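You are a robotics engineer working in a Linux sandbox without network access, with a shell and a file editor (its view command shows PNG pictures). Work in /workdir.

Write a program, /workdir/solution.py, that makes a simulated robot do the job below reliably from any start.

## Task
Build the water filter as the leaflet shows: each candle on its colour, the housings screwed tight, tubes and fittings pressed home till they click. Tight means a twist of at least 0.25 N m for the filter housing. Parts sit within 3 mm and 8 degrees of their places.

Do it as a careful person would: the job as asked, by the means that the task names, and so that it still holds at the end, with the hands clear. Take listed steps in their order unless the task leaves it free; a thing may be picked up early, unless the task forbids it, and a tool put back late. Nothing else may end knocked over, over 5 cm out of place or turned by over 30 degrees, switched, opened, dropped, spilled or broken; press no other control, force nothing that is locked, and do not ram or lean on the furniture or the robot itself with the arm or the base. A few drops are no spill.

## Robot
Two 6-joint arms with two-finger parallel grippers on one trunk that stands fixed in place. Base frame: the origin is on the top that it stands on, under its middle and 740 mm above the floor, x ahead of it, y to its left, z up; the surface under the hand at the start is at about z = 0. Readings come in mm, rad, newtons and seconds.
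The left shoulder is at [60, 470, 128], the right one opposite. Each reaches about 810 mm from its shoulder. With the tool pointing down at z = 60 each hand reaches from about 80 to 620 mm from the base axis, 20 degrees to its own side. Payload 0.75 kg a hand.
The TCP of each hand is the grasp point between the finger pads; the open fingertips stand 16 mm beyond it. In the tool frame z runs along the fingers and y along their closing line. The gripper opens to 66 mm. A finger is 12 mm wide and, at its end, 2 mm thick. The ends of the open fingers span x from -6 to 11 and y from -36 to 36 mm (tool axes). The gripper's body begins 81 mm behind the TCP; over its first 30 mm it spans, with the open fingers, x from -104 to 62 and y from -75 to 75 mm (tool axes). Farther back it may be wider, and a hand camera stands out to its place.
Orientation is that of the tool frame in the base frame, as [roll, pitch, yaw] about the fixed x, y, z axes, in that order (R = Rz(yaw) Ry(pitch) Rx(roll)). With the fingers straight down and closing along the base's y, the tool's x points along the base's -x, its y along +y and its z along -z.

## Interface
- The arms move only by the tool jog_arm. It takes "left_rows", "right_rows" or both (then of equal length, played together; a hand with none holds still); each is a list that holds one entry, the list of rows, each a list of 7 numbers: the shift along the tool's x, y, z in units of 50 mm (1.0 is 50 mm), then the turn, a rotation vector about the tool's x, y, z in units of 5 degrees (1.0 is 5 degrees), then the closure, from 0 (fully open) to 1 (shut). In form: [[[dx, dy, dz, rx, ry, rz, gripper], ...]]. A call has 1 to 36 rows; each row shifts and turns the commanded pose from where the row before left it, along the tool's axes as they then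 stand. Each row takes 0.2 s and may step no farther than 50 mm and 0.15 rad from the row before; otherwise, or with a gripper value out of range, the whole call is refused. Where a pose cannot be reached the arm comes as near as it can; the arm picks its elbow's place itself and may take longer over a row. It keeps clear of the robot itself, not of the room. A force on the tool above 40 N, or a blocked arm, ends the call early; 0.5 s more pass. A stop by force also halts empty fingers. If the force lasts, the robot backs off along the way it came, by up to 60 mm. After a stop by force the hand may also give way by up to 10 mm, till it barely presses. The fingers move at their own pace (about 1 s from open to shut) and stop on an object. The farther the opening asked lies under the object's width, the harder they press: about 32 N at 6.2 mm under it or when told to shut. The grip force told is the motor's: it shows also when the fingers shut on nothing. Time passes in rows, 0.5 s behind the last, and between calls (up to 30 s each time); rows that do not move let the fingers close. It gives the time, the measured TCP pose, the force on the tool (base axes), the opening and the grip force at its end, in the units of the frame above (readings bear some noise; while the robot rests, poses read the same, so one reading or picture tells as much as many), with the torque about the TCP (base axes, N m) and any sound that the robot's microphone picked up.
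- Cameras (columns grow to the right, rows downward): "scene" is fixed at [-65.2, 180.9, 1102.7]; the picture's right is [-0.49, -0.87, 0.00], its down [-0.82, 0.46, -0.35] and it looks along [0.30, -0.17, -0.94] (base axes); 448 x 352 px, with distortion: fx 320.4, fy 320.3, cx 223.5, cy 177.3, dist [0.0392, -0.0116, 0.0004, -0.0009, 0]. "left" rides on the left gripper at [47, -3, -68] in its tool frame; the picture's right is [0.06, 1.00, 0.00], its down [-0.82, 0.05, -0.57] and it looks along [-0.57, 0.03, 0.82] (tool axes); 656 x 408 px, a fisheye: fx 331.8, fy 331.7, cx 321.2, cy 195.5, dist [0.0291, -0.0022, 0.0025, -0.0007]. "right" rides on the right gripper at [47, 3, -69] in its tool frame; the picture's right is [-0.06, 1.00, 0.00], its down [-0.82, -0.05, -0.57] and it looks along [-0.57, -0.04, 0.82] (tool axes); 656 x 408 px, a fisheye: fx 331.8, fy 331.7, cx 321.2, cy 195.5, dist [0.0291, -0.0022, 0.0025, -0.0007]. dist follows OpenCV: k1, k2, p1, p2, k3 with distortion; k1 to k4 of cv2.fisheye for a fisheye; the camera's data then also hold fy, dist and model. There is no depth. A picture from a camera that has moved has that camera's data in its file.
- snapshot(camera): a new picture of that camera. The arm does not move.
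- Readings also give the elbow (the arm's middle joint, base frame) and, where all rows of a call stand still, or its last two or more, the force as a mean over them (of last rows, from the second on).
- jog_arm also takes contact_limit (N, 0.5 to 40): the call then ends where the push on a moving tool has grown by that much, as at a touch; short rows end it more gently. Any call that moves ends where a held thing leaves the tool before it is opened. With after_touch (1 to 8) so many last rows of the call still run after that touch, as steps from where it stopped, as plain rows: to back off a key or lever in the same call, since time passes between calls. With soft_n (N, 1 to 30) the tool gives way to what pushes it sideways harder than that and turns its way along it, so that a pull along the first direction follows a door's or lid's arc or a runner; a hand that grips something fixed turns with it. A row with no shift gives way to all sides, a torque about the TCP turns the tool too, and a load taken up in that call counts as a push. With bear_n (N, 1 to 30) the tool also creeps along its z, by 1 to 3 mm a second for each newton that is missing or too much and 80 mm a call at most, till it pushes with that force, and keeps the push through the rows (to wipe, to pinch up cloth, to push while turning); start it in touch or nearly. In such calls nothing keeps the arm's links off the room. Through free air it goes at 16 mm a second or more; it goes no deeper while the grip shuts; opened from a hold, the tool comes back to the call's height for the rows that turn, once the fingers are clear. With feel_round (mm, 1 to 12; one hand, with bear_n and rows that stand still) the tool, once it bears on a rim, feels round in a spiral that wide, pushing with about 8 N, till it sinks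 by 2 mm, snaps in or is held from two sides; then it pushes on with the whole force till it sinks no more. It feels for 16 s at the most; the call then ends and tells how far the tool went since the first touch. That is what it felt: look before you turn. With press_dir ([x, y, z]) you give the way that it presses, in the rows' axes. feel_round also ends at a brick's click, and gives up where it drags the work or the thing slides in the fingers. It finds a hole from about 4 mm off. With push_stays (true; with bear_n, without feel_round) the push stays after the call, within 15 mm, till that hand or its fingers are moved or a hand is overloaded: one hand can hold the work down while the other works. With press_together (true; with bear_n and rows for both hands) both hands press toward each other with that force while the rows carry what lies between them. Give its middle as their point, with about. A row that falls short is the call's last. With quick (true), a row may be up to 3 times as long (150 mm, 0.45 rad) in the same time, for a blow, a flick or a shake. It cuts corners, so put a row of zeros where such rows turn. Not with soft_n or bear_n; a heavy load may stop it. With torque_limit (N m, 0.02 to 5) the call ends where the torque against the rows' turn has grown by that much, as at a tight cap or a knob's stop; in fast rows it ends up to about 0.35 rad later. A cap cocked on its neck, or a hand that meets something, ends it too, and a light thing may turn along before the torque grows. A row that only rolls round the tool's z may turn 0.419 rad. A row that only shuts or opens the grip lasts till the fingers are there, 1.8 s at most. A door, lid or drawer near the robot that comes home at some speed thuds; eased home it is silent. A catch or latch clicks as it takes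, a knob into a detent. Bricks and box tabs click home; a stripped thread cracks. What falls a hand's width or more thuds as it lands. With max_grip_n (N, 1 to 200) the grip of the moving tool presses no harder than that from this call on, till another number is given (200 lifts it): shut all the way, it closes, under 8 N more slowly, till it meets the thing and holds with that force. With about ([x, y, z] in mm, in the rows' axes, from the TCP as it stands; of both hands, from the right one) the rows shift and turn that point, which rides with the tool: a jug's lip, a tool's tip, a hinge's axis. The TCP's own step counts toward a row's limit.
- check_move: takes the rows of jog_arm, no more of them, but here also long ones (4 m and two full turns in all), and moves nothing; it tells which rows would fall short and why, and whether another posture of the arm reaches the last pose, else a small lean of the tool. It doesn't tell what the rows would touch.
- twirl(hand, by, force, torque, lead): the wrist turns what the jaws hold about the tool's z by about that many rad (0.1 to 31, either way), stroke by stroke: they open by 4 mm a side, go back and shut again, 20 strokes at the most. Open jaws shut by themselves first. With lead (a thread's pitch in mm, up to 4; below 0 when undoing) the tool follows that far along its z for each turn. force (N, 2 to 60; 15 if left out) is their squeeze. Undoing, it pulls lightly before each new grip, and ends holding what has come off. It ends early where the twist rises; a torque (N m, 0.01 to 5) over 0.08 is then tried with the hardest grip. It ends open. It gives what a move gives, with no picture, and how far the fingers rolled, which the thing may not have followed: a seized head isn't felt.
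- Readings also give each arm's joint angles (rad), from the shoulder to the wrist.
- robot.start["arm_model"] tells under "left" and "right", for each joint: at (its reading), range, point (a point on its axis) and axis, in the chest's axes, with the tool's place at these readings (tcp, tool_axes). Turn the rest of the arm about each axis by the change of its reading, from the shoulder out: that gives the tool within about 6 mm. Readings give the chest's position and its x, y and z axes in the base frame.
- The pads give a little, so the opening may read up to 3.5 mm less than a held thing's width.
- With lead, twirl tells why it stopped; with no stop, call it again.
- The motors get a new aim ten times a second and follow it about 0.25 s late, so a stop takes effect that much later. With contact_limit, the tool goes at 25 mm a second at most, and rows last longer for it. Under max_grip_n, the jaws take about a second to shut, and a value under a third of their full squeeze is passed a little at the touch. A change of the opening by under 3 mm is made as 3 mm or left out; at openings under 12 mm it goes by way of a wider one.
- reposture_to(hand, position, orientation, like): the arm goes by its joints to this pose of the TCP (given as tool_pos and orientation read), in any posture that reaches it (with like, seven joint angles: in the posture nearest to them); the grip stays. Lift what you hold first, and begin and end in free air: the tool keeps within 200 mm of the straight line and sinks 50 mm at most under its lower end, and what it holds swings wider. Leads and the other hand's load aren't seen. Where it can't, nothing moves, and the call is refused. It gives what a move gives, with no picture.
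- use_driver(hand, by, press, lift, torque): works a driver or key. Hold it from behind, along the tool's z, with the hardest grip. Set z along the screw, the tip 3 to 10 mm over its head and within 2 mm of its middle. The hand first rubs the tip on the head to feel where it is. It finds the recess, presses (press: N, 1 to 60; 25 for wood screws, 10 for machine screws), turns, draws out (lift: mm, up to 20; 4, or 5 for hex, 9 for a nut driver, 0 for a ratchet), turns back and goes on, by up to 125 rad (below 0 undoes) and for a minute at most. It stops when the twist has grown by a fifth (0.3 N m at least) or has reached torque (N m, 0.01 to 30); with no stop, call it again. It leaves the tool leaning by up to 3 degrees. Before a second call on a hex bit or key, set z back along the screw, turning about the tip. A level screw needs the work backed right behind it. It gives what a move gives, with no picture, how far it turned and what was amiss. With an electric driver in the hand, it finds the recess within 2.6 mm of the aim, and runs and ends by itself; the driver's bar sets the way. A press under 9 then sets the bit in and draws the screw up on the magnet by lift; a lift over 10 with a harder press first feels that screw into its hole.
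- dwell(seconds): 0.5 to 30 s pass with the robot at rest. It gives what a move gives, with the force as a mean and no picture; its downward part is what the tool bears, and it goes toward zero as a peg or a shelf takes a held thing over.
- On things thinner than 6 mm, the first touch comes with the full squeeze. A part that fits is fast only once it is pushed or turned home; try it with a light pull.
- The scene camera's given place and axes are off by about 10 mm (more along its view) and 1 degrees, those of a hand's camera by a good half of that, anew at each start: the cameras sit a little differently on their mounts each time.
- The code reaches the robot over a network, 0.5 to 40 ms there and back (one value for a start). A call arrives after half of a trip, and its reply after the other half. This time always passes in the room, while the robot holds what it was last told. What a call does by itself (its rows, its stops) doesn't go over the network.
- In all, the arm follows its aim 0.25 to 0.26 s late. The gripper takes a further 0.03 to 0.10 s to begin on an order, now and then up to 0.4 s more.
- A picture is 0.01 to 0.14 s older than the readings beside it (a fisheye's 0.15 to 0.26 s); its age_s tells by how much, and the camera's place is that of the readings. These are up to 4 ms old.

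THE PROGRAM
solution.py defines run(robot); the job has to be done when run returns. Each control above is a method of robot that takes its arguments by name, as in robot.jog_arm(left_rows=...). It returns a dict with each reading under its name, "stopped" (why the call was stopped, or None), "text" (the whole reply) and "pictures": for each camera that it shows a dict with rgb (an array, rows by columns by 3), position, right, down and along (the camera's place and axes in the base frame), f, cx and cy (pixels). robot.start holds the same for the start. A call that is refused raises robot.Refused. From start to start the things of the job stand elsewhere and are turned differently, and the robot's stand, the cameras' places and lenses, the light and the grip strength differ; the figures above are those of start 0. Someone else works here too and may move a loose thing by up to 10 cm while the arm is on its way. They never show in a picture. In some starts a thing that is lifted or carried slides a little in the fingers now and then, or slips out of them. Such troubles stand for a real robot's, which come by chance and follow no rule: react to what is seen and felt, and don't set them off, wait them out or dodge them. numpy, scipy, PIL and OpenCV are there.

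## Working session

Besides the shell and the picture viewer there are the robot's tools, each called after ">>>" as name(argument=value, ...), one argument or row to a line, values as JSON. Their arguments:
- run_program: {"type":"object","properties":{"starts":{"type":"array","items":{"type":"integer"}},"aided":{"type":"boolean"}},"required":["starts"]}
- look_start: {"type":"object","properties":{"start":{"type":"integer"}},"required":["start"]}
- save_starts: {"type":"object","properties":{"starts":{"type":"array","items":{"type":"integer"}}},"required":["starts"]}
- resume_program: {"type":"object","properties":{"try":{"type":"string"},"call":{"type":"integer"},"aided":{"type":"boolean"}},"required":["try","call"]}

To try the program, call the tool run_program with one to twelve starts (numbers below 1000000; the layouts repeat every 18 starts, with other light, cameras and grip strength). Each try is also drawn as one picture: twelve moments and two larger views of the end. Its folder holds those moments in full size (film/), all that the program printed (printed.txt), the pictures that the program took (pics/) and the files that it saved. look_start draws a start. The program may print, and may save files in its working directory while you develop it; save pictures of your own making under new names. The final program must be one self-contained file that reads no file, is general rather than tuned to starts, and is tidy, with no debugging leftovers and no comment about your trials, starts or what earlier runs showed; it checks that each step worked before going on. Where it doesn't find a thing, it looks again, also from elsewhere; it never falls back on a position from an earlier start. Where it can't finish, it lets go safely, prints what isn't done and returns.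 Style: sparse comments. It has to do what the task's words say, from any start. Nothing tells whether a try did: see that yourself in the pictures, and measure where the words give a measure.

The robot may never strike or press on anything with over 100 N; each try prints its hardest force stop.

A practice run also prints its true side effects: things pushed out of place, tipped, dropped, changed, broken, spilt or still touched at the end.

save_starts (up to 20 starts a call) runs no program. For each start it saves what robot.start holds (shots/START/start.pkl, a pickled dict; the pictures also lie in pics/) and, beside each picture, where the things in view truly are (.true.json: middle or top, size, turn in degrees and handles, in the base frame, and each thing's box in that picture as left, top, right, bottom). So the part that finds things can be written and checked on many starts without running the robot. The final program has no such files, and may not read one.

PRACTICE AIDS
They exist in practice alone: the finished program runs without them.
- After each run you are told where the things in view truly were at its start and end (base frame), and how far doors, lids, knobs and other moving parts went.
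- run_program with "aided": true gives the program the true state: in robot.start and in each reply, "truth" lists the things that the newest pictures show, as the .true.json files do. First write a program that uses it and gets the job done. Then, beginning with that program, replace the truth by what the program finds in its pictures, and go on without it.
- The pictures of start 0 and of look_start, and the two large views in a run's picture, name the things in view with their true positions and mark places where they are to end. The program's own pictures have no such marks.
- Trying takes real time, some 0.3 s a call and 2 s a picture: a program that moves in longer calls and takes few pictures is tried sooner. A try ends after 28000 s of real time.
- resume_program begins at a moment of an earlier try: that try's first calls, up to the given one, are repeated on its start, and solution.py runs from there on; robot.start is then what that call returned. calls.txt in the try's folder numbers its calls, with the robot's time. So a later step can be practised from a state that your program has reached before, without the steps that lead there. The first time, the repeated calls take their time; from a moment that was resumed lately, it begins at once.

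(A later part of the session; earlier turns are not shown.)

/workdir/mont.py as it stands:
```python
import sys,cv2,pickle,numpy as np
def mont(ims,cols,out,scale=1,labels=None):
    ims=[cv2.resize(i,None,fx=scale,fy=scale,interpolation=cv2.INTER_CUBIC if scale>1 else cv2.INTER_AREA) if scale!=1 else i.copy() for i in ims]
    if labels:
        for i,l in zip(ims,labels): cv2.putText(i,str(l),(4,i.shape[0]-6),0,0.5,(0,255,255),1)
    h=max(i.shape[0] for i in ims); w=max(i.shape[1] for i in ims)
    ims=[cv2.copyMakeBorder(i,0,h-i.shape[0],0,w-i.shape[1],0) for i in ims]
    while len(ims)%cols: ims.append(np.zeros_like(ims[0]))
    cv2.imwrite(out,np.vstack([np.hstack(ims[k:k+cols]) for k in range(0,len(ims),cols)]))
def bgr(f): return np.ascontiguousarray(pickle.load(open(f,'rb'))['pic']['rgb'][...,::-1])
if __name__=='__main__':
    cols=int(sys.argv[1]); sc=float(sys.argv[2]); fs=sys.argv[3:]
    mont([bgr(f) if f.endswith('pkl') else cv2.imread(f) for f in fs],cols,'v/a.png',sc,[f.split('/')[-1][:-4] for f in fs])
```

```bash
cd /workdir && cat src/e_room.py
```

```text
# ---------------------------------------------------------------- the work place

def posts_at(T, posts):
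    posts = np.array(posts, float)
    feet, tops = apply(T, posts[:, [0, 1, 3]]), apply(T, posts[:, [0, 1, 4]])
    return np.c_[(feet + tops)[:, :2] / 2, posts[:, 2], np.sort([feet[:, 2], tops[:, 2]], 0).T]


class Part:
    def __init__(self, name):
        self.name, self.sort, self.kind = name, name.split()[-1], KINDS[name]
        self.T = self.hold = self.source = self.place = None
        self.fitted = self.done = False
        self.slide = np.eye(4)

    def posts(self, T=None):
        return posts_at(self.T if T is None else T, self.kind.posts)

    def points(self):
        return np.concatenate([circle([x, y, z], r, 8 if r > 10 else 3, None).points for x, y, r, *ends in self.kind.posts for z in ends])


def block(xs, ys, zs):
    return np.array(np.meshgrid(*(np.linspace(a, b, int(abs(b - a) / 22) + 2) for a, b in (xs, ys, zs)))).reshape(3, -1).T


BODY = np.concatenate([block((-20, 20), (-77, 77), (-75, -105)), block((-38, 30), (-17, 17), (-87, -135)),
                       block((45, 62), (-10, 10), (-68, -97)), block((-30, 30), (-30, 30), (-160, -225))[::2],
                       apply(shift(-98, 0, -95) @ turn('y', 27), block((0, 40), (-26, 26), (0, -34)))])


def hand_points(width):
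    points = []
    for z in (15, 5, -8, -22, -38, -55, -72):
        back, front = np.interp(z, (-72, -55, 15), (-20, -28, -1.2)), np.interp(z, (-72, -55, -38, 15), (20, 30, 20, 8.7))
        faces = np.interp(z, (-55, 15), (6.5, 0)), np.interp(z, (-55, -38, 15), (28, 25, 2))
        points += [(x, side * (width / 2 + y), z) for x in np.linspace(back, front, 3) for y in faces for side in (-1, 1)]
    return np.r_[points, BODY]


class Room:
    """What is known of the things on the table."""

    def __init__(self, arms):
        self.parts = [Part(name) for name, kind in KINDS.items() for _ in range(kind.count)]
        self.fixed = [(0, 0, 55, 0, 100), (0, 0, 28, 0, 600)] + [(*arm.points[0, :2], 60, 0, 150) for arm in arms]
        self.wall = self.leaflet = self.head = None
        self.rack_yaw = self.tray_yaw = 0.

    def posts(self, without=None):
        others = [part.posts() for part in self.parts if part.T is not None and part.hold is None and part is not without]
        return np.concatenate([self.fixed, posts_at(self.head, HEAD_POSTS), *others])

    def screens(self, without=None):
        """The fitted parts, as posts that hide what lies behind them."""
        return [post + ([0, 0, -2.5, 0, -11] if part.name == 'housing' else [0, 0, 1, 0, 0])
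                for part in self.parts if part.fitted and part.name != 'ring' and part is not without for post in part.posts()]

    def assembly(self, eye):
        """The edges of the head and of the housings that are tight on it."""
        housings = [placed(housing_model, part.place) for part in self.parts if part.done and part.name == 'housing']
        return head_model(eye) + [edge for model in housings for edge in model(eye)]

    def move_head(self, T):
        T = upright(T[:3, 3] * [1, 1, 0], yaw_of(T))
        for part in self.parts:
            if part.fitted:
                part.T = T @ inv(self.head) @ part.T
        self.head = T

    def gaps(self, points, posts):
        across = np.hypot(points[:, :1] - posts[:, 0], points[:, 1:2] - posts[:, 1]) - posts[:, 2]
        over = np.maximum(posts[:, 3] - points[:, 2:], points[:, 2:] - posts[:, 4])
        gaps = (np.hypot(across.clip(0), over.clip(0)) + np.maximum(across, over).clip(None, 0)).min(1)
        if self.wall is not None:
            gaps = np.minimum(gaps, 4 - apply(inv(self.wall), points)[:, 0])
        if self.leaflet is not None:
            x, y, z = apply(inv(self.leaflet[0] @ turn('y', 26)), points).T
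            gaps = np.minimum(gaps, np.max([-x, np.abs(y) - self.leaflet[1], z - 295], 0))
        return gaps

    def spare(self, T, hand, posts):
        """The least room that the hand has at T, less a margin that grows toward the wrist."""
        points = apply(T, hand)
        gaps = np.minimum(self.gaps(points, posts), np.where(hand[:, 2] < -45, points[:, 2] - 35, np.inf))
        return (gaps - np.interp(hand[:, 2], (-90, 15), (8, 1.5))).min()

    def elbow_room(self, arm, q):
        return self.gaps(arm.bones(q), np.array(self.fixed[:2])).min() - 45

    def update(self, picture):
        """Takes over the places of the loose parts that a picture shows, and returns these parts."""
        picture, sightings, seen = picture.behind(self.screens()), [], []
        loose = [part for part in self.parts if not part.fitted and part.hold is None and part.kind.mark]
        for name in {part.name for part in loose}:
            for T in candidates(picture, KINDS[name]):
                for flip in (0, 180) if name == 'elbow' else (0,):
                    found = refine(picture, KINDS[name], T @ shift(y=flip / 12) @ turn('z', flip), reaches=(6, 3, 2))
                    whole = sum(len(edge.points) for edge in KINDS[name].model(apply(inv(found.T), picture.camera[:3, 3])))
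                    if found.hits > .55 * whole and np.linalg.norm(found.T[:2, 3] - picture.camera[:2, 3]) < 340:
                        sightings.append((found.hits / whole, name, found.T))
        sightings.sort(key=lambda s: -s[0])
        sightings = [s for k, s in enumerate(sightings) if all(apart(s[2], t[2]) > (44 if s[1] == t[1] == 'tube' else 24) for t in sightings[:k])]
        for limit in (30, 140, np.inf):
            for sighting in list(sightings):
                distances = {part: 150 if part.T is None else apart(part.T, sighting[2]) for part in loose
                             if part.name == sighting[1] and part not in seen}
                part = min(distances, key=distances.get, default=None)
                if part and distances[part] < min(limit, 151):
                    part.T = sighting[2]
                    seen.append(part)
                    sightings = [s for s in sightings if s is not sighting]
        rings = [part.T for part in seen if part.name == 'ring']
        if len(rings) > 1:
            self.rack_yaw = np.degrees(np.arctan2(*(rings[0] - rings[1])[1::-1, 3]))
        for T in rings:
            T[:] = upright(T[:3, 3], self.rack_yaw)
        return seen + self.read_tray(picture, seen)

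    def read_tray(self, picture, seen):
        """The gauge and the elbow tell how their tray is turned, and where in it the spout stands."""
        gauge, elbow, spout = (next(part for part in self.parts if part.name == name) for name in ('gauge', 'elbow', 'spout'))
        if gauge in seen and elbow in seen and abs(apart(gauge.T, elbow.T) - 60.4) < 6:
            self.tray_yaw = np.degrees(np.arctan2(*(elbow.T - gauge.T)[1::-1, 3])) + 53.4
        if gauge not in seen:
            return []
        gauge.T = upright(gauge.T[:3, 3], self.tray_yaw)
        if spout.fitted or spout.hold is not None:
            return []
        guess = gauge.T @ shift(84, -49.3, 0) @ turn('x', -3)
        found = refine(picture, spout.kind, guess, spread((2, 2, .5), (1, 1, 3)))
        if found.hits > 45 and found.hits > .5 * found.tried:
            spout.T = found.T
            return [spout]
        if spout.T is None:
            spout.T = guess
        return []


def apart(A, B):
    return np.linalg.norm(A[:2, 3] - B[:2, 3])


def strain(room, arm, T):
    """How awkward a pose is for an arm."""
    stretch = np.linalg.norm(T[:3, 3] - 200 * T[:3, 2] - arm.points[1])
    q = arm.joints_for(T) if stretch < 600 else None
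    if q is None or room.elbow_room(arm, q) < 0:
        return np.inf
    wrist, *sides = np.linalg.norm((apply(T, [(0, 0, -200), (0, 57, -49), (0, 0, -49), (0, -57, -49)]) - arm.points[1])[:, :2], axis=1)
    excess = np.maximum([(stretch - 500) / 30, (170 - wrist) / 30, (150 - min(sides)) / 7, (.7 - abs(q[4])) / .1], 0)
    return np.sum(excess ** 2) + (q[5] / 1.2) ** 2 + q[3] ** 2


def cost(room, arm, poses, hand, posts, bound=np.inf):
    total = 0.
    for T in poses:
        spare = room.spare(T, hand, posts)
        total += ((max(14 - spare, 0) / 6) ** 2 + 30 * max(-spare, 0)) / len(poses)
    for T in poses:
        total += strain(room, arm, T) / len(poses) if total < bound else 0
    if total < bound and T[2, 3] < 160 and strain(room, arm, raised(arm, T, 160)) == np.inf:
        total += 50
    return total


def raised(arm, T, level):
    """T brought up to a level, and toward the shoulder if it has to be."""
    T = shift(z=max(level - T[2, 3], 0)) @ T
    inward = unit((arm.points[1] - T[:3, 3] + 200 * T[:3, 2]) * [1, 1, 0])
    for _ in range(20):
        if np.linalg.norm(T[:3, 3] - 200 * T[:3, 2] - arm.points[1]) > 599.9:
            T = pose(p=5 * inward) @ T
    return T


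def straight(arm, first, last):
    """Joint goals that carry the tool along a straight line; None if it cannot go there."""
    A, B = arm.true_pose(first), arm.true_pose(last)
    steps = int(np.abs(last - first).max() / .12 + apart(A, B) / 50) + 2
    way = [arm.joints_for(pose(arm.true_pose(q)[:3, :3], p)) for q, p in zip(np.linspace(first, last, steps), np.linspace(A[:3, 3], B[:3, 3], steps))]
    return None if any(q is None for q in way) or np.abs(np.diff(way, axis=0)).max() > .4 else way


def crossings(arm, start, goal):
    """Ways from above one pose to above another: the direct ones from low to high, then those round by the middle of the table."""
    for detour, level in [*product([None], range(60, 361, 30)), *product((60, 120), (180, 240, 300))]:
        corners = [raised(arm, start, level), raised(arm, goal, level)]
        if detour:
            corners[1:1] = [raised(arm, pose(p=detour * unit(([330, -200, 0] - T[:3, 3]) * [2, 1, 0])) @ T, level) for T in corners]
        corners = [arm.joints_for(T) for T in corners]
        if any(q is None for q in corners):
            continue
        legs = list(zip(corners, corners[1:]))
        yield [q for a, b in legs for q in np.linspace(a, b, int(np.abs((b - a) * [2.5, 2, 2, 1, 1, 1]).max() / .12) + 2)]
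        lines = [straight(arm, a, b) for a, b in legs]
        if all(lines):
            yield sum(lines, [])


def travel(room, arm, goal, part=None):
    """Goes up, over and down to a pose, on the first way that is clear for the hand and what it holds."""
    posts, hand, start = room.posts(part), hand_points(max(arm.width, OPEN * (1 - arm.closure))), arm.tool
    load = apply(part.hold, part.points()) if part else hand[:12]
    last, best = arm.joints_for(goal), (-12, None)
    floor = 45 if all(other.fitted for other in room.parts if other.name == 'housing') else 100
    ends = [min(room.spare(T, hand, posts), 0) for T in (start, goal)]

    def spare(T):
        away = min(apart(T, start), apart(T, goal), 40)
        wanted = min(10, *(end + .1 * np.linalg.norm(T[:3, 3] - E[:3, 3]) * (away > 5) for end, E in zip(ends, (start, goal))))
        below = min(room.gaps(apply(T, load), posts).min(), apply(T, load)[:, 2].min() - floor) - .4 * away if away > 5 else np.inf
        return min(room.spare(T, hand, posts) - wanted, below)

    for over in crossings(arm, start, goal) if last is not None else ():
        poses, least = [arm.true_pose(q) for q in over], np.inf
        for T in poses + [*np.linspace(start, poses[0], 5)[1:-1], *np.linspace(goal, poses[-1], 5)[1:-1]]:
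            least = min(least, spare(T)) if least > best[0] else least
        if least > best[0] + 1:
            least = min(least, *(room.elbow_room(arm, q) for q in over))
        if least > best[0] + 1:
            best = least, [*over[:-1:2], over[-1], last]
        if best[0] > -1:
            break
    way = best[1]
    if way is None:
        raise Trouble('there is no clear way for the %s arm' % arm.side)
    if best[0] < -1: log(' tight way', best[0])  #dev
    if arm.drive([q for q, before in zip(way, [arm.q] + way) if np.abs(q - before).max() > 1e-4] or way[-1:], 45., wait=1):
        raise Trouble('the %s arm met something on its way' % arm.side)


def vantage(room, arm, spot):
    """A good pose from which to look down on a spot."""
    hand, posts, best = hand_points(OPEN), room.posts(), (np.inf, None)
    for lean in (0, 15, 30, -15):
        for yaw in range(-180, 180, 20):
            T = hand_at([*spot[:2], 0], yaw, lean)
            sight = T[:3, :3] @ [-.33, 0, 1]
            T[:3, 3] += sight * 275 / sight[2] - T[:3, :3] @ arm.mount[:3, 3]
            score = (lean / 15) ** 2 + cost(room, arm, [T], hand, posts, best[0])
            if score < best[0]:
                best = score, T
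    return best[1] if best[0] < 60 else None
```

```bash
cd /workdir && sed -n 1,380p src/f_job.py
```

```text
# ---------------------------------------------------------------- taking parts

# How a part is held. low: height of the lowest fingertip on it; bite: from the fingertips to the middle of the contact;
# draw: the lift that frees it from its stand; spots: where the part's axis may lie in the tool.
Hold = namedtuple('Hold', 'low bite width opening draw yaws leans banks spots squeeze ease', defaults=((0,), ((3.75, 0),), 200, 14))
ROUND = range(-180, 180, 15)
HOLDS = {
    'ring': Hold(-.4, 3, 3.6, 17, 10, (0, 15, -15, 30, -30, 180, 165, -165, 150, -150), (0, 8, -8), spots=((3.75, 26.1), (3.75, -26.1)), squeeze=14, ease=3),
    'candle': Hold(50, 12, 36.5, 56, 10, ROUND, (0, 10, 20, 30, 40)),
    'bung': Hold(10.5, 4, 22.5, 38, 18, ROUND, (0, 15, -15, 25, -25, 35, -35)),
    'housing': Hold(66, 12, 53, 66, 10, ROUND, (0, 8, 16, 24), spots=((1, 0),)),
    'tube': Hold(39, 8, 9, 28, 26, (90, -90), (0, 10, 20, 30, 40), (0, 10, -10, 20, -20)),
    'gauge': Hold(27.5, 7, 39, 56, 26, ROUND, (0, 10, 20, 30, 40)),
    'elbow': Hold(25, 8, 15, 32, 26, (90, -90), (0, 10, 20, 30, 40)),
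    'knob': Hold(4, 7, 25, 42, 10, ROUND, (0, 15, -15, 25, -25, 35, -35)),
    'spout': Hold(122, 14, 8, 30, 26, (-90,), (0, 7, -7, 14, -14, 20), ease=7),
}

# How a part goes in. level: its foot when seated; entry: how far above that it meets its socket; top: where fingertips can
# press it; keyed: its turn matters.
Socket = namedtuple('Socket', 'level entry top clicks keyed', defaults=(False, False))
SOCKETS = {
    'ring': Socket(30.8, 14, (0, 0, 20)),
    'candle': Socket(DISC, 12, (0, 11, 75)),
    'bung': Socket(109.8, 9, (0, 0, 18)),
    'housing': Socket(32.7, 95, None),
    'tube': Socket(29, 19, (0, 0, 53.5), True),
    'gauge': Socket(29, 19, (0, 0, 43), True, True),
    'elbow': Socket(29, 19, (0, 0, 42), True, True),
    'knob': Socket(36.5, 10, (0, 0, 20)),
    'spout': Socket(29, 19, (0, 22, 165), True, True),
}
PITCH, TURNS, TIGHT = 3., 3., .6


def grasp_pose(hold, yaw, lean, bank, spot):
    height = hold.low + hold.bite * np.cos(np.radians(lean)) + 5 * np.sin(np.radians(abs(lean)))
    return hand_at([0, 0, height], yaw, lean, bank) @ shift(-spot[0], -spot[1], hold.bite - 15)


class Job:
    def __init__(self, robot):
        self.robot = robot
        self.right, self.left = Arm(robot, 'right'), Arm(robot, 'left')
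        self.room = Room([self.right, self.left])
        self.loads = {self.right: None, self.left: None}
        self.busy = None

    def park(self, arm):
        part = self.loads[arm]
        travel(self.room, arm, hand_at([280, np.sign(arm.points[0, 1]) * 400, 290 if part else 260]), part)

    def use(self, arm):
        if self.busy not in (None, arm):
            self.park(self.busy)
        self.busy = arm

    def prepare(self):
        room, right, left = self.room, self.right, self.left
        left.move(hand_at([280, 400, 280]))
        room.head = calibrate(right)
        right.closure, pictures = 0., []
        for spot, yaw, lean in (((330, -60, 225), 20, 12), ((350, -280, 230), 0, 15), ((400, -420, 230), 0, 10),
                                ((270, -400, 230), -85, 12), ((170, -350, 220), -90, 22)):
            right.move(hand_at(spot, yaw, lean), wait=1)
            pictures.append(right.look())
        right.move(hand_at([280, -400, 260]))
        room.wall = find_border(pictures[3:], -90, 450, 1000)[0]
        leaflet, length = find_border(pictures[:3], 0, room.head[0, 3] + 70, LEAFLET + 15)
        room.leaflet = None if leaflet is None else (leaflet, max(LEAFLET - length / 2, length / 2))
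        calibrate(left, room.head)
        left.closure = 0.
        for spot, yaw, lean in (((340, 200, 225), -60, 5), ((170, 180, 225), -60, 5)):
            left.move(hand_at(spot, yaw, lean), wait=1)
            pictures.append(left.look())
        left.move(hand_at([280, 400, 260]))
        for picture in pictures:
            room.update(picture)

    def plan(self, arm, part, place):
        """The effort and the best way to hold a part, and its place on the head turned to suit that."""
        hold, socket, posts, ways, bound = HOLDS[part.sort], SOCKETS[part.sort], self.room.posts(part), [], 400
        wide, narrow = hand_points(hold.opening), hand_points(min(hold.width + 10, OPEN))
        seat = self.room.head @ place @ shift(z=socket.entry + 3 if part.sort == 'ring' else 0)
        for bank, lean, spot in product(hold.banks, hold.leans, hold.spots):
            slant = (lean / hold.ease) ** 2 + (bank / 10) ** 2
            grasps, picks, places = [grasp_pose(hold, yaw, lean, bank, spot) for yaw in hold.yaws], [], []
            for G in grasps:
                A, B = part.T @ G, seat @ G
                stops = [A, A @ shift(z=-50), part.slide @ A, shift(z=hold.draw + 15) @ part.slide @ A]
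                picks.append(cost(self.room, arm, stops, wide, posts, bound - slant))
                places.append(cost(self.room, arm, [B, shift(z=socket.entry + 18) @ B], narrow, posts, bound - slant))
            for i, G in enumerate(grasps):
                j = i if socket.keyed else np.argmin(places)
                ways.append((slant + picks[i] + places[j], G, place @ turn('z', hold.yaws[j] - hold.yaws[i])))
                ways[-1] += ((arm.side, hold.yaws[i], hold.yaws[j], lean, bank, spot, round(float(picks[i]), 1), round(float(places[j]), 1)),)  #dev
                bound = min(bound, ways[-1][0] + 10)
        for way in sorted(ways, key=lambda way: way[0])[:15]:
            if way[0] < bound and arm.may_go(part.T @ way[1]) and arm.may_go(part.slide @ part.T @ way[1]):
                self.chosen, way = way[3], way[:3]  #dev
                return way
        return np.inf, None, None

    def find(self, arm, part):
        """Looks where the part was last seen, then around there, then over the whole table."""
        spots = [np.array([x, y]) for y in (-180, -330, -30, -480, 120, -570) for x in (420, 280, 160, 540)]
        if part.T is not None:
            last = part.T[:2, 3]
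            spots = [last + step for step in ((0, 0), (-80, 0), (80, 0), (0, 80), (0, -80))] + sorted(spots, key=lambda s: np.linalg.norm(s - last))
        arm.closure = 0.
        for k, spot in enumerate(spots):
            T = vantage(self.room, arm, spot)
            if T is not None:
                travel(self.room, arm, T)
                if part in self.room.update(arm.look()):
                    return
                log(' not seen', self.robot.n, spot)
            if k == 4:
                part.T = None
        raise Trouble('no %s is found' % part.name)

    def track(self, arm, part, sigma):
        """Sees again where a part stands that the hand is about to take."""
        found = refine(arm.look().behind(self.room.screens(part)), part.kind, part.T, sigma, (20, 10, 6, 3, 2))
        log(' track', self.robot.n, dg(inv(part.T) @ found.T), found.hits, found.tried)
        if found.hits < max(.33 * found.tried, 12):
            raise Trouble('the %s is not where it was' % part.name)
        part.T = found.T

    def grasp(self, arm, part, place):
        """Takes hold of a part so that it can go to a place."""
        hold = HOLDS[part.sort]
        _, G, part.place = self.plan(arm, part, place)
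        if G is None:
            raise Trouble('the %s cannot be reached' % part.name)
        log(' plan', self.chosen)
        arm.closure = 1 - hold.opening / OPEN
        travel(self.room, arm, part.T @ G @ shift(z=-50))
        self.track(arm, part, spread((8, 8, .5), (.3, .3, 0.01 if hold.yaws is ROUND or part.sort == 'ring' else 8)))
        arm.reach(part.T @ G @ shift(z=-28), part.T @ G @ shift(z=-8), stride=12)
        self.track(arm, part, spread((2, 2, .5), (.3, .3, 0.01 if hold.yaws is ROUND or part.sort == 'ring' else 2)))
        arm.settle(part.T @ G, within=1.3, height=.7, tries=5)
        log(' at', dg(inv(part.T @ G) @ arm.tool))
        if np.linalg.norm((inv(part.T @ G) @ arm.tool)[:3, 3]) > 5:
            raise Trouble('the hand does not get to the %s' % part.name)
        part.hold = inv(arm.tool) @ part.T
        part.hold = shift(y=-apply(part.hold @ G, [0, 0, 15 - hold.bite])[1]) @ part.hold
        self.loads[arm], part.fitted = part, False
        arm.grip(0, max_grip_n=hold.squeeze)
        log(' width', arm.width, arm.reply[arm.side + '_finger_force'])
        self.check_hold(arm)
        if part.slide[:3, 3].any():
            slide, part.slide = part.slide, np.eye(4)
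            arm.reach(slide @ arm.tool, stride=7)

    def take(self, arm, part, place):
        self.grasp(arm, part, place)
        part.source = arm.tool @ part.hold
        arm.reach(shift(z=HOLDS[part.sort].draw + 15) @ arm.tool, stride=8)
        self.check_hold(arm)

    def holds(self, arm):
        width = HOLDS[self.loads[arm].sort].width
        return abs(arm.width - width) < min(4, .5 * width)

    def check_hold(self, arm):
        part = self.loads[arm]
        if not self.holds(arm):
            raise Trouble('the %s is not in the fingers' % part.name)
        part.T = arm.tool @ part.hold

    def see_hold(self, arm, picture):
        """Learns how the part lies in the fingers now."""
        self.check_hold(arm)
        part, pads = self.loads[arm], shift(4, 0, 7)
        model = placed(part.kind.model, inv(pads) @ part.hold)
        sigma = spread(1, 3) if part.sort == 'ring' else spread((1, .3, 1), (.3, 2, .5))
        found = fit([(picture, picture.camera, model)], arm.tool @ pads, sigma, (16, 10, 6, 3, 2))
        log(' hand', self.robot.n, dg(inv(arm.tool @ pads) @ found.T), found.hits, found.tried)
        if found.hits > .3 * found.tried:
            part.hold = inv(arm.tool) @ found.T @ inv(pads) @ part.hold
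        part.T = arm.tool @ part.hold

    def see_head(self, picture, part):
        """The head as it stands in this picture, which is truer close by than the arm's own reckoning."""
        room = self.room
        picture = picture.behind(room.screens(part) + ([] if part.sort == 'ring' else list(part.posts() + [0, 0, 1, 0, 0])))
        found = fit([(picture, picture.camera, room.assembly)], room.head, spread((3, 3, 1), (.15, .15, .5)), (14, 8, 5, 3, 2))
        log(' head', dg(inv(room.head) @ found.T), found.hits, found.tried)
        if found.hits < max(.35 * found.tried, 15):
            raise Trouble('the head is not where it was')
        return found.T

    def hover(self, arm, place, height):
        """Holds the part over its place; returns that place as seen from there."""
        part = self.loads[arm]
        self.check_hold(arm)
        arm.reach(shift(z=height) @ self.room.head @ place @ inv(part.hold), stride=10)
        picture = arm.look()
        self.see_hold(arm, picture)
        return self.see_head(picture, part) @ place

    def enter(self, arm, part):
        """Brings the held part into its socket."""
        entry = SOCKETS[part.sort].entry
        travel(self.room, arm, shift(z=entry + 18) @ self.room.head @ part.place @ inv(part.hold), part)
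        for _ in range(4):
            seat = self.hover(arm, part.place, entry + 8)
            arm.settle(seat @ shift(z=entry + 2.5) @ inv(part.hold), part.hold[:3, 3])
            log(' over', self.robot.n, dg(inv(seat) @ arm.tool @ part.hold))
            arm.move(seat @ shift(z=max(entry - 8, 1)) @ inv(part.hold), stride=3.5, wait=1)
            log(' in', dg(inv(seat) @ arm.tool @ part.hold), arm.force)
            if (inv(seat) @ arm.tool @ part.hold)[2, 3] > entry - 5:
                arm.push(5, bear_n=9, feel_round=4, press_dir=[float(v) for v in -arm.tool[2, :3]])
                log(' felt', dg(inv(seat) @ arm.tool @ part.hold), arm.force)
            self.see_hold(arm, arm.look())
            off = inv(seat) @ part.T
            log(' seen', dg(off), nt(self, part, seat))
            if off[2, 3] < entry - 4.5 and np.hypot(*off[:2, 3]) < 4:
                return seat
            arm.move(shift(z=12) @ arm.tool, stride=6)
        raise Trouble('the %s does not go in' % part.name)

    def press(self, arm, part, seat):
        """Presses the held part straight down, ever harder, till it clicks or is home."""
        clicks = SOCKETS[part.sort].clicks
        if (inv(seat) @ part.T)[2, 3] > 3:
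            arm.move(seat @ shift(z=1.5) @ inv(part.hold), stride=3)
        for force in (10, 15, 20, 24, 28, 31, 33):
            arm.bear(-force * UP, part.hold[:3, 3])
            height = (inv(seat) @ arm.tool @ part.hold)[2, 3]
            log(' press', force, dg(inv(seat) @ arm.tool @ part.hold), arm.force, arm.heard, nt(self, part, seat))
            if 'snap' in arm.heard or height < -3.5 or not clicks and force >= 15 and height < .8:
                break
        arm.bear(-2 * UP, part.hold[:3, 3])

    def hook(self, arm, part):
        """Hooks the ring's far side over its boss and draws it snug, so that it falls home when let go."""
        grip = unit(apply(inv(part.hold), [3.75, 0, 13]) * [1, 1, 0])
        dip = pose(p=26 * grip) @ pose(rot(np.radians(6) * np.cross(grip, UP))) @ pose(p=-26 * grip)
        travel(self.room, arm, shift(z=44) @ self.room.head @ part.place @ dip @ inv(part.hold), part)
        seat = self.hover(arm, part.place @ dip, 32) @ inv(dip)
        level = DISC + 1.2 - part.place[2, 3] - apply(inv(part.hold), [(-1.2, 0, 15), (8.7, 0, 15)])[:, 2].min()
        for slack, height, within in ((3, 7, 1.), (3, 0, 1.5), (-.5, 0, .6)):
            arm.settle(seat @ pose(p=(level + height) * UP - slack * grip) @ dip @ inv(part.hold), part.hold[:3, 3], within, 1., 5)
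            log(' hook', self.robot.n, dg(inv(seat) @ arm.tool @ part.hold), grip, arm.force)
        self.check_hold(arm)

    def cover(self, arm, part):
        """Lowers a housing over its candle onto the thread."""
        travel(self.room, arm, shift(z=113) @ self.room.head @ part.place @ inv(part.hold), part)
        seat = self.hover(arm, part.place, 105)
        arm.settle(seat @ shift(z=98) @ inv(part.hold), part.hold[:3, 3], 1.5, 3)
        arm.reach(*(seat @ shift(z=height) @ inv(part.hold) for height in (75, 45)), stride=8)
        seat = self.hover(arm, part.place, 21)
        arm.settle(seat @ shift(z=15) @ inv(part.hold), part.hold[:3, 3], .6, 2)
        log(' over', self.robot.n, dg(inv(seat) @ arm.tool @ part.hold), arm.force)
        arm.move(seat @ shift(z=7) @ inv(part.hold), stride=3, wait=1)
        log(' in', dg(inv(seat) @ arm.tool @ part.hold), arm.force)
        if (inv(seat) @ arm.tool @ part.hold)[2, 3] > 14:
            raise Trouble('the housing does not get down to its thread')
        return seat

    def screw(self, arm, seat):
        """Turns a housing down stroke by stroke: briskly at first, slowly near the end of its thread."""
        heading = np.degrees(np.arctan2(*(seat[:3, 3] - arm.points[1])[1::-1]))
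        turned, stroke, brisk = 0., 2.4, 2 * np.pi * TURNS - .9
        while turned < 2 * np.pi * (TURNS + 3):
            start = hand_at(apply(seat, [0, 0, 84 + PITCH * max(TURNS - turned / 2 / np.pi, 0)]), heading + np.degrees(stroke / 2))
            arm.reach(start)
            arm.settle(start, (0, 0, 0), 1, 3, 3)
            if abs(arm.grip(0, max_grip_n=200) - HOLDS['housing'].width) > 4:
                raise Trouble('the housing is not in the fingers')
            first, stopped = arm.q[5], None
            quick = np.clip(brisk - turned, 0, stroke)
            for angle, step in ((quick, .3), (stroke - quick, .035)):
                n = int(np.ceil(angle / step))
                if n and not stopped:
                    row = [0., 0., float(PITCH * angle / n / 2 / np.pi / 50), 0., 0., float(np.degrees(angle / n) / 5), 1.]
                    stopped = arm.jog([row] * n, torque_limit=.2)['stopped']
            turned += arm.q[5] - first
            log(' turn', self.robot.n, round(np.degrees(turned)), dg(inv(start) @ arm.tool), arm.force, arm.torque, nt(self, 'housing', seat))
            if stopped:
                for _ in range(12):
                    arm.jog([[0., 0., 0., 0., 0., .15, 1.]] + arm.still(3))
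                    log('   tight', dg(inv(start) @ arm.tool), arm.torque, nt(self, 'housing', seat))
                    if arm.torque[2] > TIGHT:
                        arm.grip(OPEN)
                        return
            arm.grip(OPEN)
        raise Trouble('the housing does not come tight')

    def let_go(self, arm):
        part = self.loads[arm]
        part.T, part.hold, self.loads[arm] = arm.tool @ part.hold, None, None
        arm.grip(min(max(arm.width, HOLDS[part.sort].width) + 12, OPEN))

    def inspect(self, arm, part):
        """Draws back and sees how far a part is from its place."""
        arm.move(shift(z=40) @ arm.tool, stride=10)
        arm.grip(OPEN)
        picture, room = arm.look(), self.room
        part.T = room.head @ part.place
        head = self.see_head(picture, part)
        screens = room.screens(part) + (list(posts_at(head, HEAD_POSTS)) if part.sort == 'ring' else [])
        found = refine(picture.behind(screens), part.kind, head @ part.place, spread(3, 4))
        off = inv(head @ part.place) @ found.T
        log(' AFTER', part.sort, self.robot.n, dg(off), found.hits, found.tried, nt(self, part, found.T), arm.heard)
        if part.sort == 'housing':
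            room.move_head(head)
        part.T = room.head @ part.place @ off
        part.fitted = found.hits > .35 * found.tried and np.hypot(*off[:2, 3]) < 3
        if not part.fitted:
            raise Trouble('the %s is not in its place' % part.name)
        return off

    def tamp(self, arm, part):
        """Presses a part that stands too high home with the fingertips; a ring is pressed on both sides of its boss."""
        ring, seat, posts = part.sort == 'ring', self.room.head @ part.place, self.room.posts(part)
        high = np.degrees(np.arctan2(part.T[1, 2], part.T[0, 2]))
        yaws = high + np.array([90, -90]) if ring else yaw_of(seat) + np.array(HOLDS[part.sort].yaws)
        top, width = apply(seat, SOCKETS[part.sort].top), 50.5 * ring
        poses = [(lean, hand_at(top, yaw, lean) @ shift(-3.75, 0, -15)) for yaw in yaws for lean in (0, 10, 20)]
        T = min(poses, key=lambda p: (p[0] / 5) ** 2 + cost(self.room, arm, [p[1], shift(z=25) @ p[1]], hand_points(width), posts))[1]
        arm.closure = 1 - max(width, 30) / OPEN
        travel(self.room, arm, shift(z=25) @ T)
        T = self.see_head(arm.look(), part) @ inv(self.room.head) @ T
        arm.grip(width, max_grip_n=200)
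        arm.settle(shift(z=4 if ring else 4 + max(part.T[2, 3] - seat[2, 3], 0)) @ T, within=.7)
        arm.move(shift(z=-14 if ring else 0) @ T, stride=3)
        foot = apply(inv(T), seat[:3, 3])
        for force in () if ring else (10, 17, 24, 30, 34, 36):
            if 'snap' not in arm.heard:
                arm.bear(force * unit(seat[:3, 3] - top), foot)
                log(' tamp', force, dg(inv(T) @ arm.tool), arm.force, arm.heard, nt(self, part, seat))
        arm.bear(-2 * UP, foot)

    def attempt(self, arm, part, place):
        """One go at fitting a part, from wherever it is now; tells whether it is home."""
        if part.fitted and part.sort != 'housing':
            self.tamp(arm, part)
        else:
            if part.hold is None and not part.fitted:
                self.find(arm, part)
                self.take(arm, part, place)
            arm.heard, seat = '', self.room.head @ place
            if part.sort == 'ring':
                self.hook(arm, part)
            elif part.sort != 'housing':
                self.press(arm, part, self.enter(arm, part))
            elif not part.fitted:
                seat = self.cover(arm, part)
            if not part.fitted:
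                self.let_go(arm)
                part.fitted = True
            if part.sort == 'housing':
                self.screw(arm, seat)
        off = self.inspect(arm, part)
        return off[2, 3] < 2.5 and tilt_of(off) < 6 and ('snap' in arm.heard or not SOCKETS[part.sort].clicks)

    def recover(self, arm):
        """Gets the hand out of the work after a mishap."""
        part = self.loads[arm]
        if part and not self.holds(arm):
            part.hold = self.loads[arm] = None
        if not self.loads[arm]:
            arm.grip(min(arm.width + 8, OPEN))
        if arm.tool[2, 3] < 215:
            arm.move(raised(arm, arm.tool, min(arm.tool[2, 3] + 110, 225)), stride=15)

    def put_back(self, arm):
        part = self.loads[arm]
        self.use(arm)
        home = part.source @ inv(part.hold)
        travel(self.room, arm, shift(z=HOLDS[part.sort].draw + 15) @ home, part)
        arm.settle(shift(z=HOLDS[part.sort].draw) @ home, part.hold[:3, 3])
        arm.move(home, stride=4, contact_limit=12)
        self.let_go(arm)
```

```bash
cd /workdir && sed -n 381,900p src/f_job.py; cat exp.py dev.py
```

```text
        self.recover(arm)

    def install(self, name, x, y):
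        place = shift(x, y, SOCKETS[name.split()[-1]].level) @ turn('z', 180 * (name == 'spout'))
        part = next(part for part in self.room.parts if part.name == name and not part.done)
        arm = self.left if name in ('gauge', 'elbow') else self.right
        if name == 'tube' and part.T is not None:
            arm = min(self.loads, key=lambda arm: self.plan(arm, part, place)[0])
        log('=====', part.name, arm.side, self.robot.n, self.robot.t)
        for _ in range(3):
            try:
                self.use(arm)
                part.done = self.attempt(arm, part, place)
                if part.done:
                    return
            except Trouble as trouble:
                log(' TROUBLE', self.robot.n, trouble, nt(self, part, np.eye(4) if part.T is None else part.T))
                self.recover(arm)
        raise Trouble('the %s could not be fitted' % name)

    def free_bungs(self):
        """Slides the strip of bungs out of the corner beside the plinth; it is slid back with the last of them."""
        arm, parts, place = self.right, self.room.parts, shift(z=SOCKETS['bung'].level)
        bungs = [part for part in parts if part.name == 'bung']
        for bung in bungs:
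            if bung.T is None:
                self.find(arm, bung)
        bungs.sort(key=lambda bung: bung.T[0, 3])
        parts[:] = bungs + [part for part in parts if part not in bungs]
        self.find(arm, bungs[1])
        step, slide = pose(p=20 * unit((bungs[2].T - bungs[0].T)[:3, 3] * [1, 1, 0])), np.eye(4)
        for _ in range(6):
            if self.plan(arm, bungs[0], place)[0] < 16:
                break
            slide = step @ slide
            for bung in bungs:
                bung.T = step @ bung.T
        log('===== slide', slide[:3, 3])
        if slide[:3, 3].any():
            bungs[2].T, bungs[2].slide = inv(slide) @ bungs[2].T, slide
            for bung in bungs[:2]:
                bung.T = inv(slide) @ bung.T
            self.grasp(arm, bungs[2], place)
            self.let_go(arm)
            bungs[2].slide = inv(slide)
            for bung in bungs[:2]:
                bung.T = slide @ bung.T

    def pass_spout(self):
        """The left hand stands the spout in the empty inlet, where the right hand can reach it."""
        spout, left = self.room.parts[-1], self.left
        log('===== pass spout', self.robot.n)
        self.use(left)
        self.take(left, spout, shift(0, 147.9, PLATE + 1) @ turn('z', 20))
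        self.enter(left, spout)
        left.move(shift(z=-5) @ left.tool, stride=3)
        self.let_go(left)
        self.inspect(left, spout)
        self.use(self.right)
        self.take(self.right, spout, shift(0, -147.9, SOCKETS['spout'].level) @ turn('z', 180))

    def steps(self):
        for name in ('ring', 'candle', 'bung', 'housing'):
            for colour, y in BOSSES.items():
                yield colour + ' candle' if name == 'candle' else name, 0, y
        yield from (('tube', NEAR_ROW, -45), ('tube', NEAR_ROW, 45), ('gauge', NEAR_ROW, 120), ('elbow', 0, 147.9),
                    ('spout', 0, -147.9), ('knob', NEAR_ROW, -120))
def run(robot):
    J=begin(robot)
    def guard(f,*a):
        try: f(*a)
        except Exception as e:
            log('FAILED',f.__name__,a,e if isinstance(e,Trouble) else traceback.format_exc())
            try:
                arm=J.busy; J.recover(arm)
                if J.loads[arm]: J.put_back(arm)
            except Exception: log(traceback.format_exc())
            return True
    n=sum(p.done for p in J.room.parts)
    for k,(name,x,y) in enumerate(J.steps()):
        if k<n: continue
        if k==6: guard(J.free_bungs)
        if name=='elbow' and J.room.parts[-1].hold is None: guard(J.pass_spout); checkpoint(J)
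        if guard(J.install,name,x,y):
            p=next(p for p in J.room.parts if p.name==name and not p.done); p.done=True
            if name=='housing': p.place=shift(x,y,32.7)
        checkpoint(J)
    guard(J.park,J.right); log('END',J.robot.n,J.robot.t)


import pickle, traceback, time
np.set_printoptions(precision=2, suppress=True, linewidth=200)
_log = open('log.txt', 'w')
def log(*a, **k):
    print(*a, file=_log, **k); _log.flush()
def dg(T):
    x = to_vec(T); return np.r_[x[:3], np.degrees(x[3:])]
class Spy:
    def __init__(s, robot, n=0):
        s._r = robot; s.n = n; s.start = robot.start; s.Refused = robot.Refused; s.truth = None; s.t = 0
    def __getattr__(s, name):
        f = getattr(s._r, name)
        def call(**kw):
            r = f(**kw); s.n += 1; s.truth = r.get('truth') or s.truth; s.t = r.get('t', s.t)
            extra = [l for l in r['text'].split('\n') if not l.startswith(('left', 'right', 'chest', 't:', 'taken', 'stops so far', 'stopped in', 'hardest press'))]
            if extra or r.get('stopped'): log('   #%d t=%.0f' % (s.n, s.t), name, (r.get('stopped') or '').split('; the comm')[0], extra)
            return r
        return call
_look = Arm.look
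PICS = []
def _dlook(self, *a, **k):
    p = _look(self, *a, **k)
    n = self.robot.n
    pickle.dump(dict(data=p.data, tool=p.tool, mount=p.mount, width=p.width, q=p.q, side=self.side, truth=self.robot.truth), open('p%04d.pkl' % n, 'wb'))
    p.n = n
    return p
Arm.look = _dlook
STATE = None
def save_state(J):
    arms = {a.side: {k: getattr(a, k) for k in ('offsets', 'base', 'slack', 'mount', 'closure', 'axes', 'points', 'zero', 'limits', 'home', 'side')} for a in (J.right, J.left)}
    room = {k: v for k, v in vars(J.room).items() if k != 'parts'}
    parts = [{k: v for k, v in vars(p).items() if k != 'kind'} for p in J.room.parts]
    pickle.dump((J.robot.n, arms, room, parts), open('s%04d.pkl' % J.robot.n, 'wb')); log('STATE', J.robot.n)
def checkpoint(J):
    J.right.jog(J.right.still(1)); save_state(J)
def begin(robot):
    if STATE is None:
        J = Job(Spy(robot)); J.prepare(); checkpoint(J); return J
    import base64
    n, arms, room, parts = pickle.loads(base64.b64decode(STATE)); robot = Spy(robot, n)
    init = Arm.__init__
    def restore(a, robot, side):
        a.robot = robot; a.heard = ''; vars(a).update(arms[side]); a.read(robot.start)
    Arm.__init__ = restore; J = Job(robot); Arm.__init__ = init
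    vars(J.room).update(room)
    for p, d in zip(J.room.parts, parts): vars(p).update(d); p.kind = KINDS[p.name]
    J.loads[J.right] = next((p for p in J.room.parts if p.hold is not None), None); J.busy = J.left if J.left.tool[1, 3] < 350 else J.right
    return J
TN={'cream candle':'sediment','black candle':'carbon','green candle':'mineral'}
def nt(J,name,T):
    name=getattr(name,'name',name); name=TN.get(name,name)
    ts=[t for t in J.robot.truth or [] if name in t['name']]
    if ts:
        t=min(ts,key=lambda t:np.linalg.norm(np.array(t['centre'][:2])-T[:2,3])); return 'TRUE %s z%s tilt %s yaw %s'%(t['centre'][:2],t['foot_top_z'],t['tilt'],t['yaw'])
    return ''
```

```bash
cd /workdir; cat off.py; cat ed.py build.py; ls runs | tail -30; ls runs/025_start21 | head -30
```

```text
from sol import *
import pickle,glob
from mont import mont
np.set_printoptions(precision=2, suppress=True, linewidth=200)
def load(f): return pickle.load(open(f,'rb'))
def dg(T):
    x = to_vec(T); return np.r_[x[:3], np.degrees(x[3:])]
def P(run,n):
    d=load(glob.glob(f'/workdir/runs/{run}*/p{n:04d}.pkl')[0]); p=Picture(d['data'],d['tool'],d['mount'],d['width']); p.q=d['q']; p.truth=d['truth']; p.side=d['side']; p.n=n; p.mask_fingers(); return p
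def show(p,items=(),scale=1,crop=None,reach=2):
    im=cv2.resize(np.ascontiguousarray(p.data['rgb'][...,::-1]),None,fx=scale,fy=scale,interpolation=cv2.INTER_CUBIC)
    def dots(uv,col):
        for q in (np.asarray(uv).reshape(-1,2)+.5)*scale-.5:
            if 0<=q[0]<im.shape[1]-1 and 0<=q[1]<im.shape[0]-1: im[int(q[1]):int(q[1])+2,int(q[0]):int(q[0])+2]=col
    for T,model in items:
        Tc=inv(p.camera)@T
        if not callable(model): dots(p.project(apply(Tc,model)),(255,0,255)); continue
        for e in model(inv(Tc)[:3,3]):
            dots(p.project(apply(Tc,e.points)),(0,0,255)); dots(p.trace(Tc,e,reach)[1],(0,255,0))
    if crop is not None:
        c,h=crop; c=np.asarray(c,float)
        if len(c)==3: c=p.project(apply(inv(p.camera),c))
        im=cv2.getRectSubPix(im,(int(2*h*scale),int(2*h*scale)),tuple(float(round(v*scale))+.5 for v in c))
    cv2.putText(im,str(p.n),(3,14),0,.5,(0,255,255),1)
    return im
def rect(p,T,ax,ay,rx,ry,s=2,step=20):
    X,Y=np.meshgrid(np.arange(rx[0],rx[1],1/s),np.arange(ry[0],ry[1],1/s))
    Q=X[...,None]*np.array(ax,float)+Y[...,None]*np.array(ay,float)
    uv=p.project(apply(inv(p.camera)@T,Q)).astype(np.float32)
    im=cv2.remap(np.ascontiguousarray(p.data['rgb'][...,::-1]),uv,None,cv2.INTER_CUBIC)
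    ov=im.copy()
    for x in np.arange(np.ceil(rx[0]/step)*step,rx[1],step):
        u=int((x-rx[0])*s); cv2.line(ov,(u,0),(u,9999),(0,255,0),1); cv2.putText(im,'%d'%x,(u+1,10),0,.33,(0,0,255),1)
    for y in np.arange(np.ceil(ry[0]/step)*step,ry[1],step):
        v=int((y-ry[0])*s); cv2.line(ov,(0,v),(9999,v),(0,255,0),1); cv2.putText(im,'%d'%y,(1,v-1),0,.33,(0,0,255),1)
    return cv2.addWeighted(im,.8,ov,.2,0)
def job(f):
    n,arms,room,parts=load(glob.glob(f)[0]); J=Job.__new__(Job)
    for side in arms:
        a=Arm.__new__(Arm); vars(a).update(arms[side]); a.q=a.zero; a.width=66; setattr(J,side,a)
    J.room=Room([J.right,J.left]); vars(J.room).update(room)
    for p,d in zip(J.room.parts,parts): vars(p).update(d); p.kind=KINDS[p.name]
    J.loads={J.right:None,J.left:None}; J.busy=None
    return J
if __name__=='__main__':
    import sys
    mont([show(P(sys.argv[1],int(n))) for n in sys.argv[3:]],int(sys.argv[2]),'/workdir/v/a.png')
A,B,C,D,R,F=['/workdir/src/'+n for n in ('a_vision.py','b_kit.py','c_arm.py','d_calib.py','e_room.py','f_job.py')]
def sub(f,a,b):
    s=open(f).read(); assert s.count(a)==1,(f,s.count(a),a); open(f,'w').write(s.replace(a,b))
def between(f,a,z,b):
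    s=open(f).read(); assert s.count(a)==1,(f,s.count(a),a); i=s.index(a); j=s.index(z,i+len(a)) if z else len(s); open(f,'w').write(s[:i]+b+s[j:])
import sys,glob,base64
s=''.join(open(f).read() for f in sorted(glob.glob('/workdir/src/*.py')))
clean=''.join(l for l in s.splitlines(True) if not l.strip().startswith('log(') and not l.rstrip().endswith('#dev'))
open('/workdir/sol.py','w').write(s+'\ndef log(*a): pass\ndef nt(*a): pass\n')
if len(sys.argv)==1: s=clean
if len(sys.argv)>1:
    s+=open('/workdir/dev.py').read()
    for f in sys.argv[1:]:
        s+=open(f).read() if f.endswith('.py') else 'STATE = %r\n'%base64.b64encode(open(f,'rb').read())
open('/workdir/solution.py','w').write(s)
015_start12
016_start12
017_start12
018_start12
019_start12
019_start3
020_start12
021_start12
021_start3
021_start5
022_start3
023_start3
024_start0
024_start1
024_start10
024_start11
024_start13
024_start14
024_start2
024_start4
024_start6
024_start7
024_start8
024_start9
025_start21
025_start23
025_start24
025_start26
025_start27
025_start28
calls.txt
film
film.png
log.txt
p0004.pkl
p0007.pkl
p0010.pkl
p0013.pkl
p0016.pkl
p0019.pkl
p0022.pkl
p0025.pkl
p0028.pkl
p0031.pkl
p0034.pkl
p0037.pkl
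p0041.pkl
p0044.pkl
p0047.pkl
p0050.pkl
p0053.pkl
p0056.pkl
p0059.pkl
p0064.pkl
p0067.pkl
p0070.pkl
p0081.pkl
p0096.pkl
p0099.pkl
p0113.pkl
```

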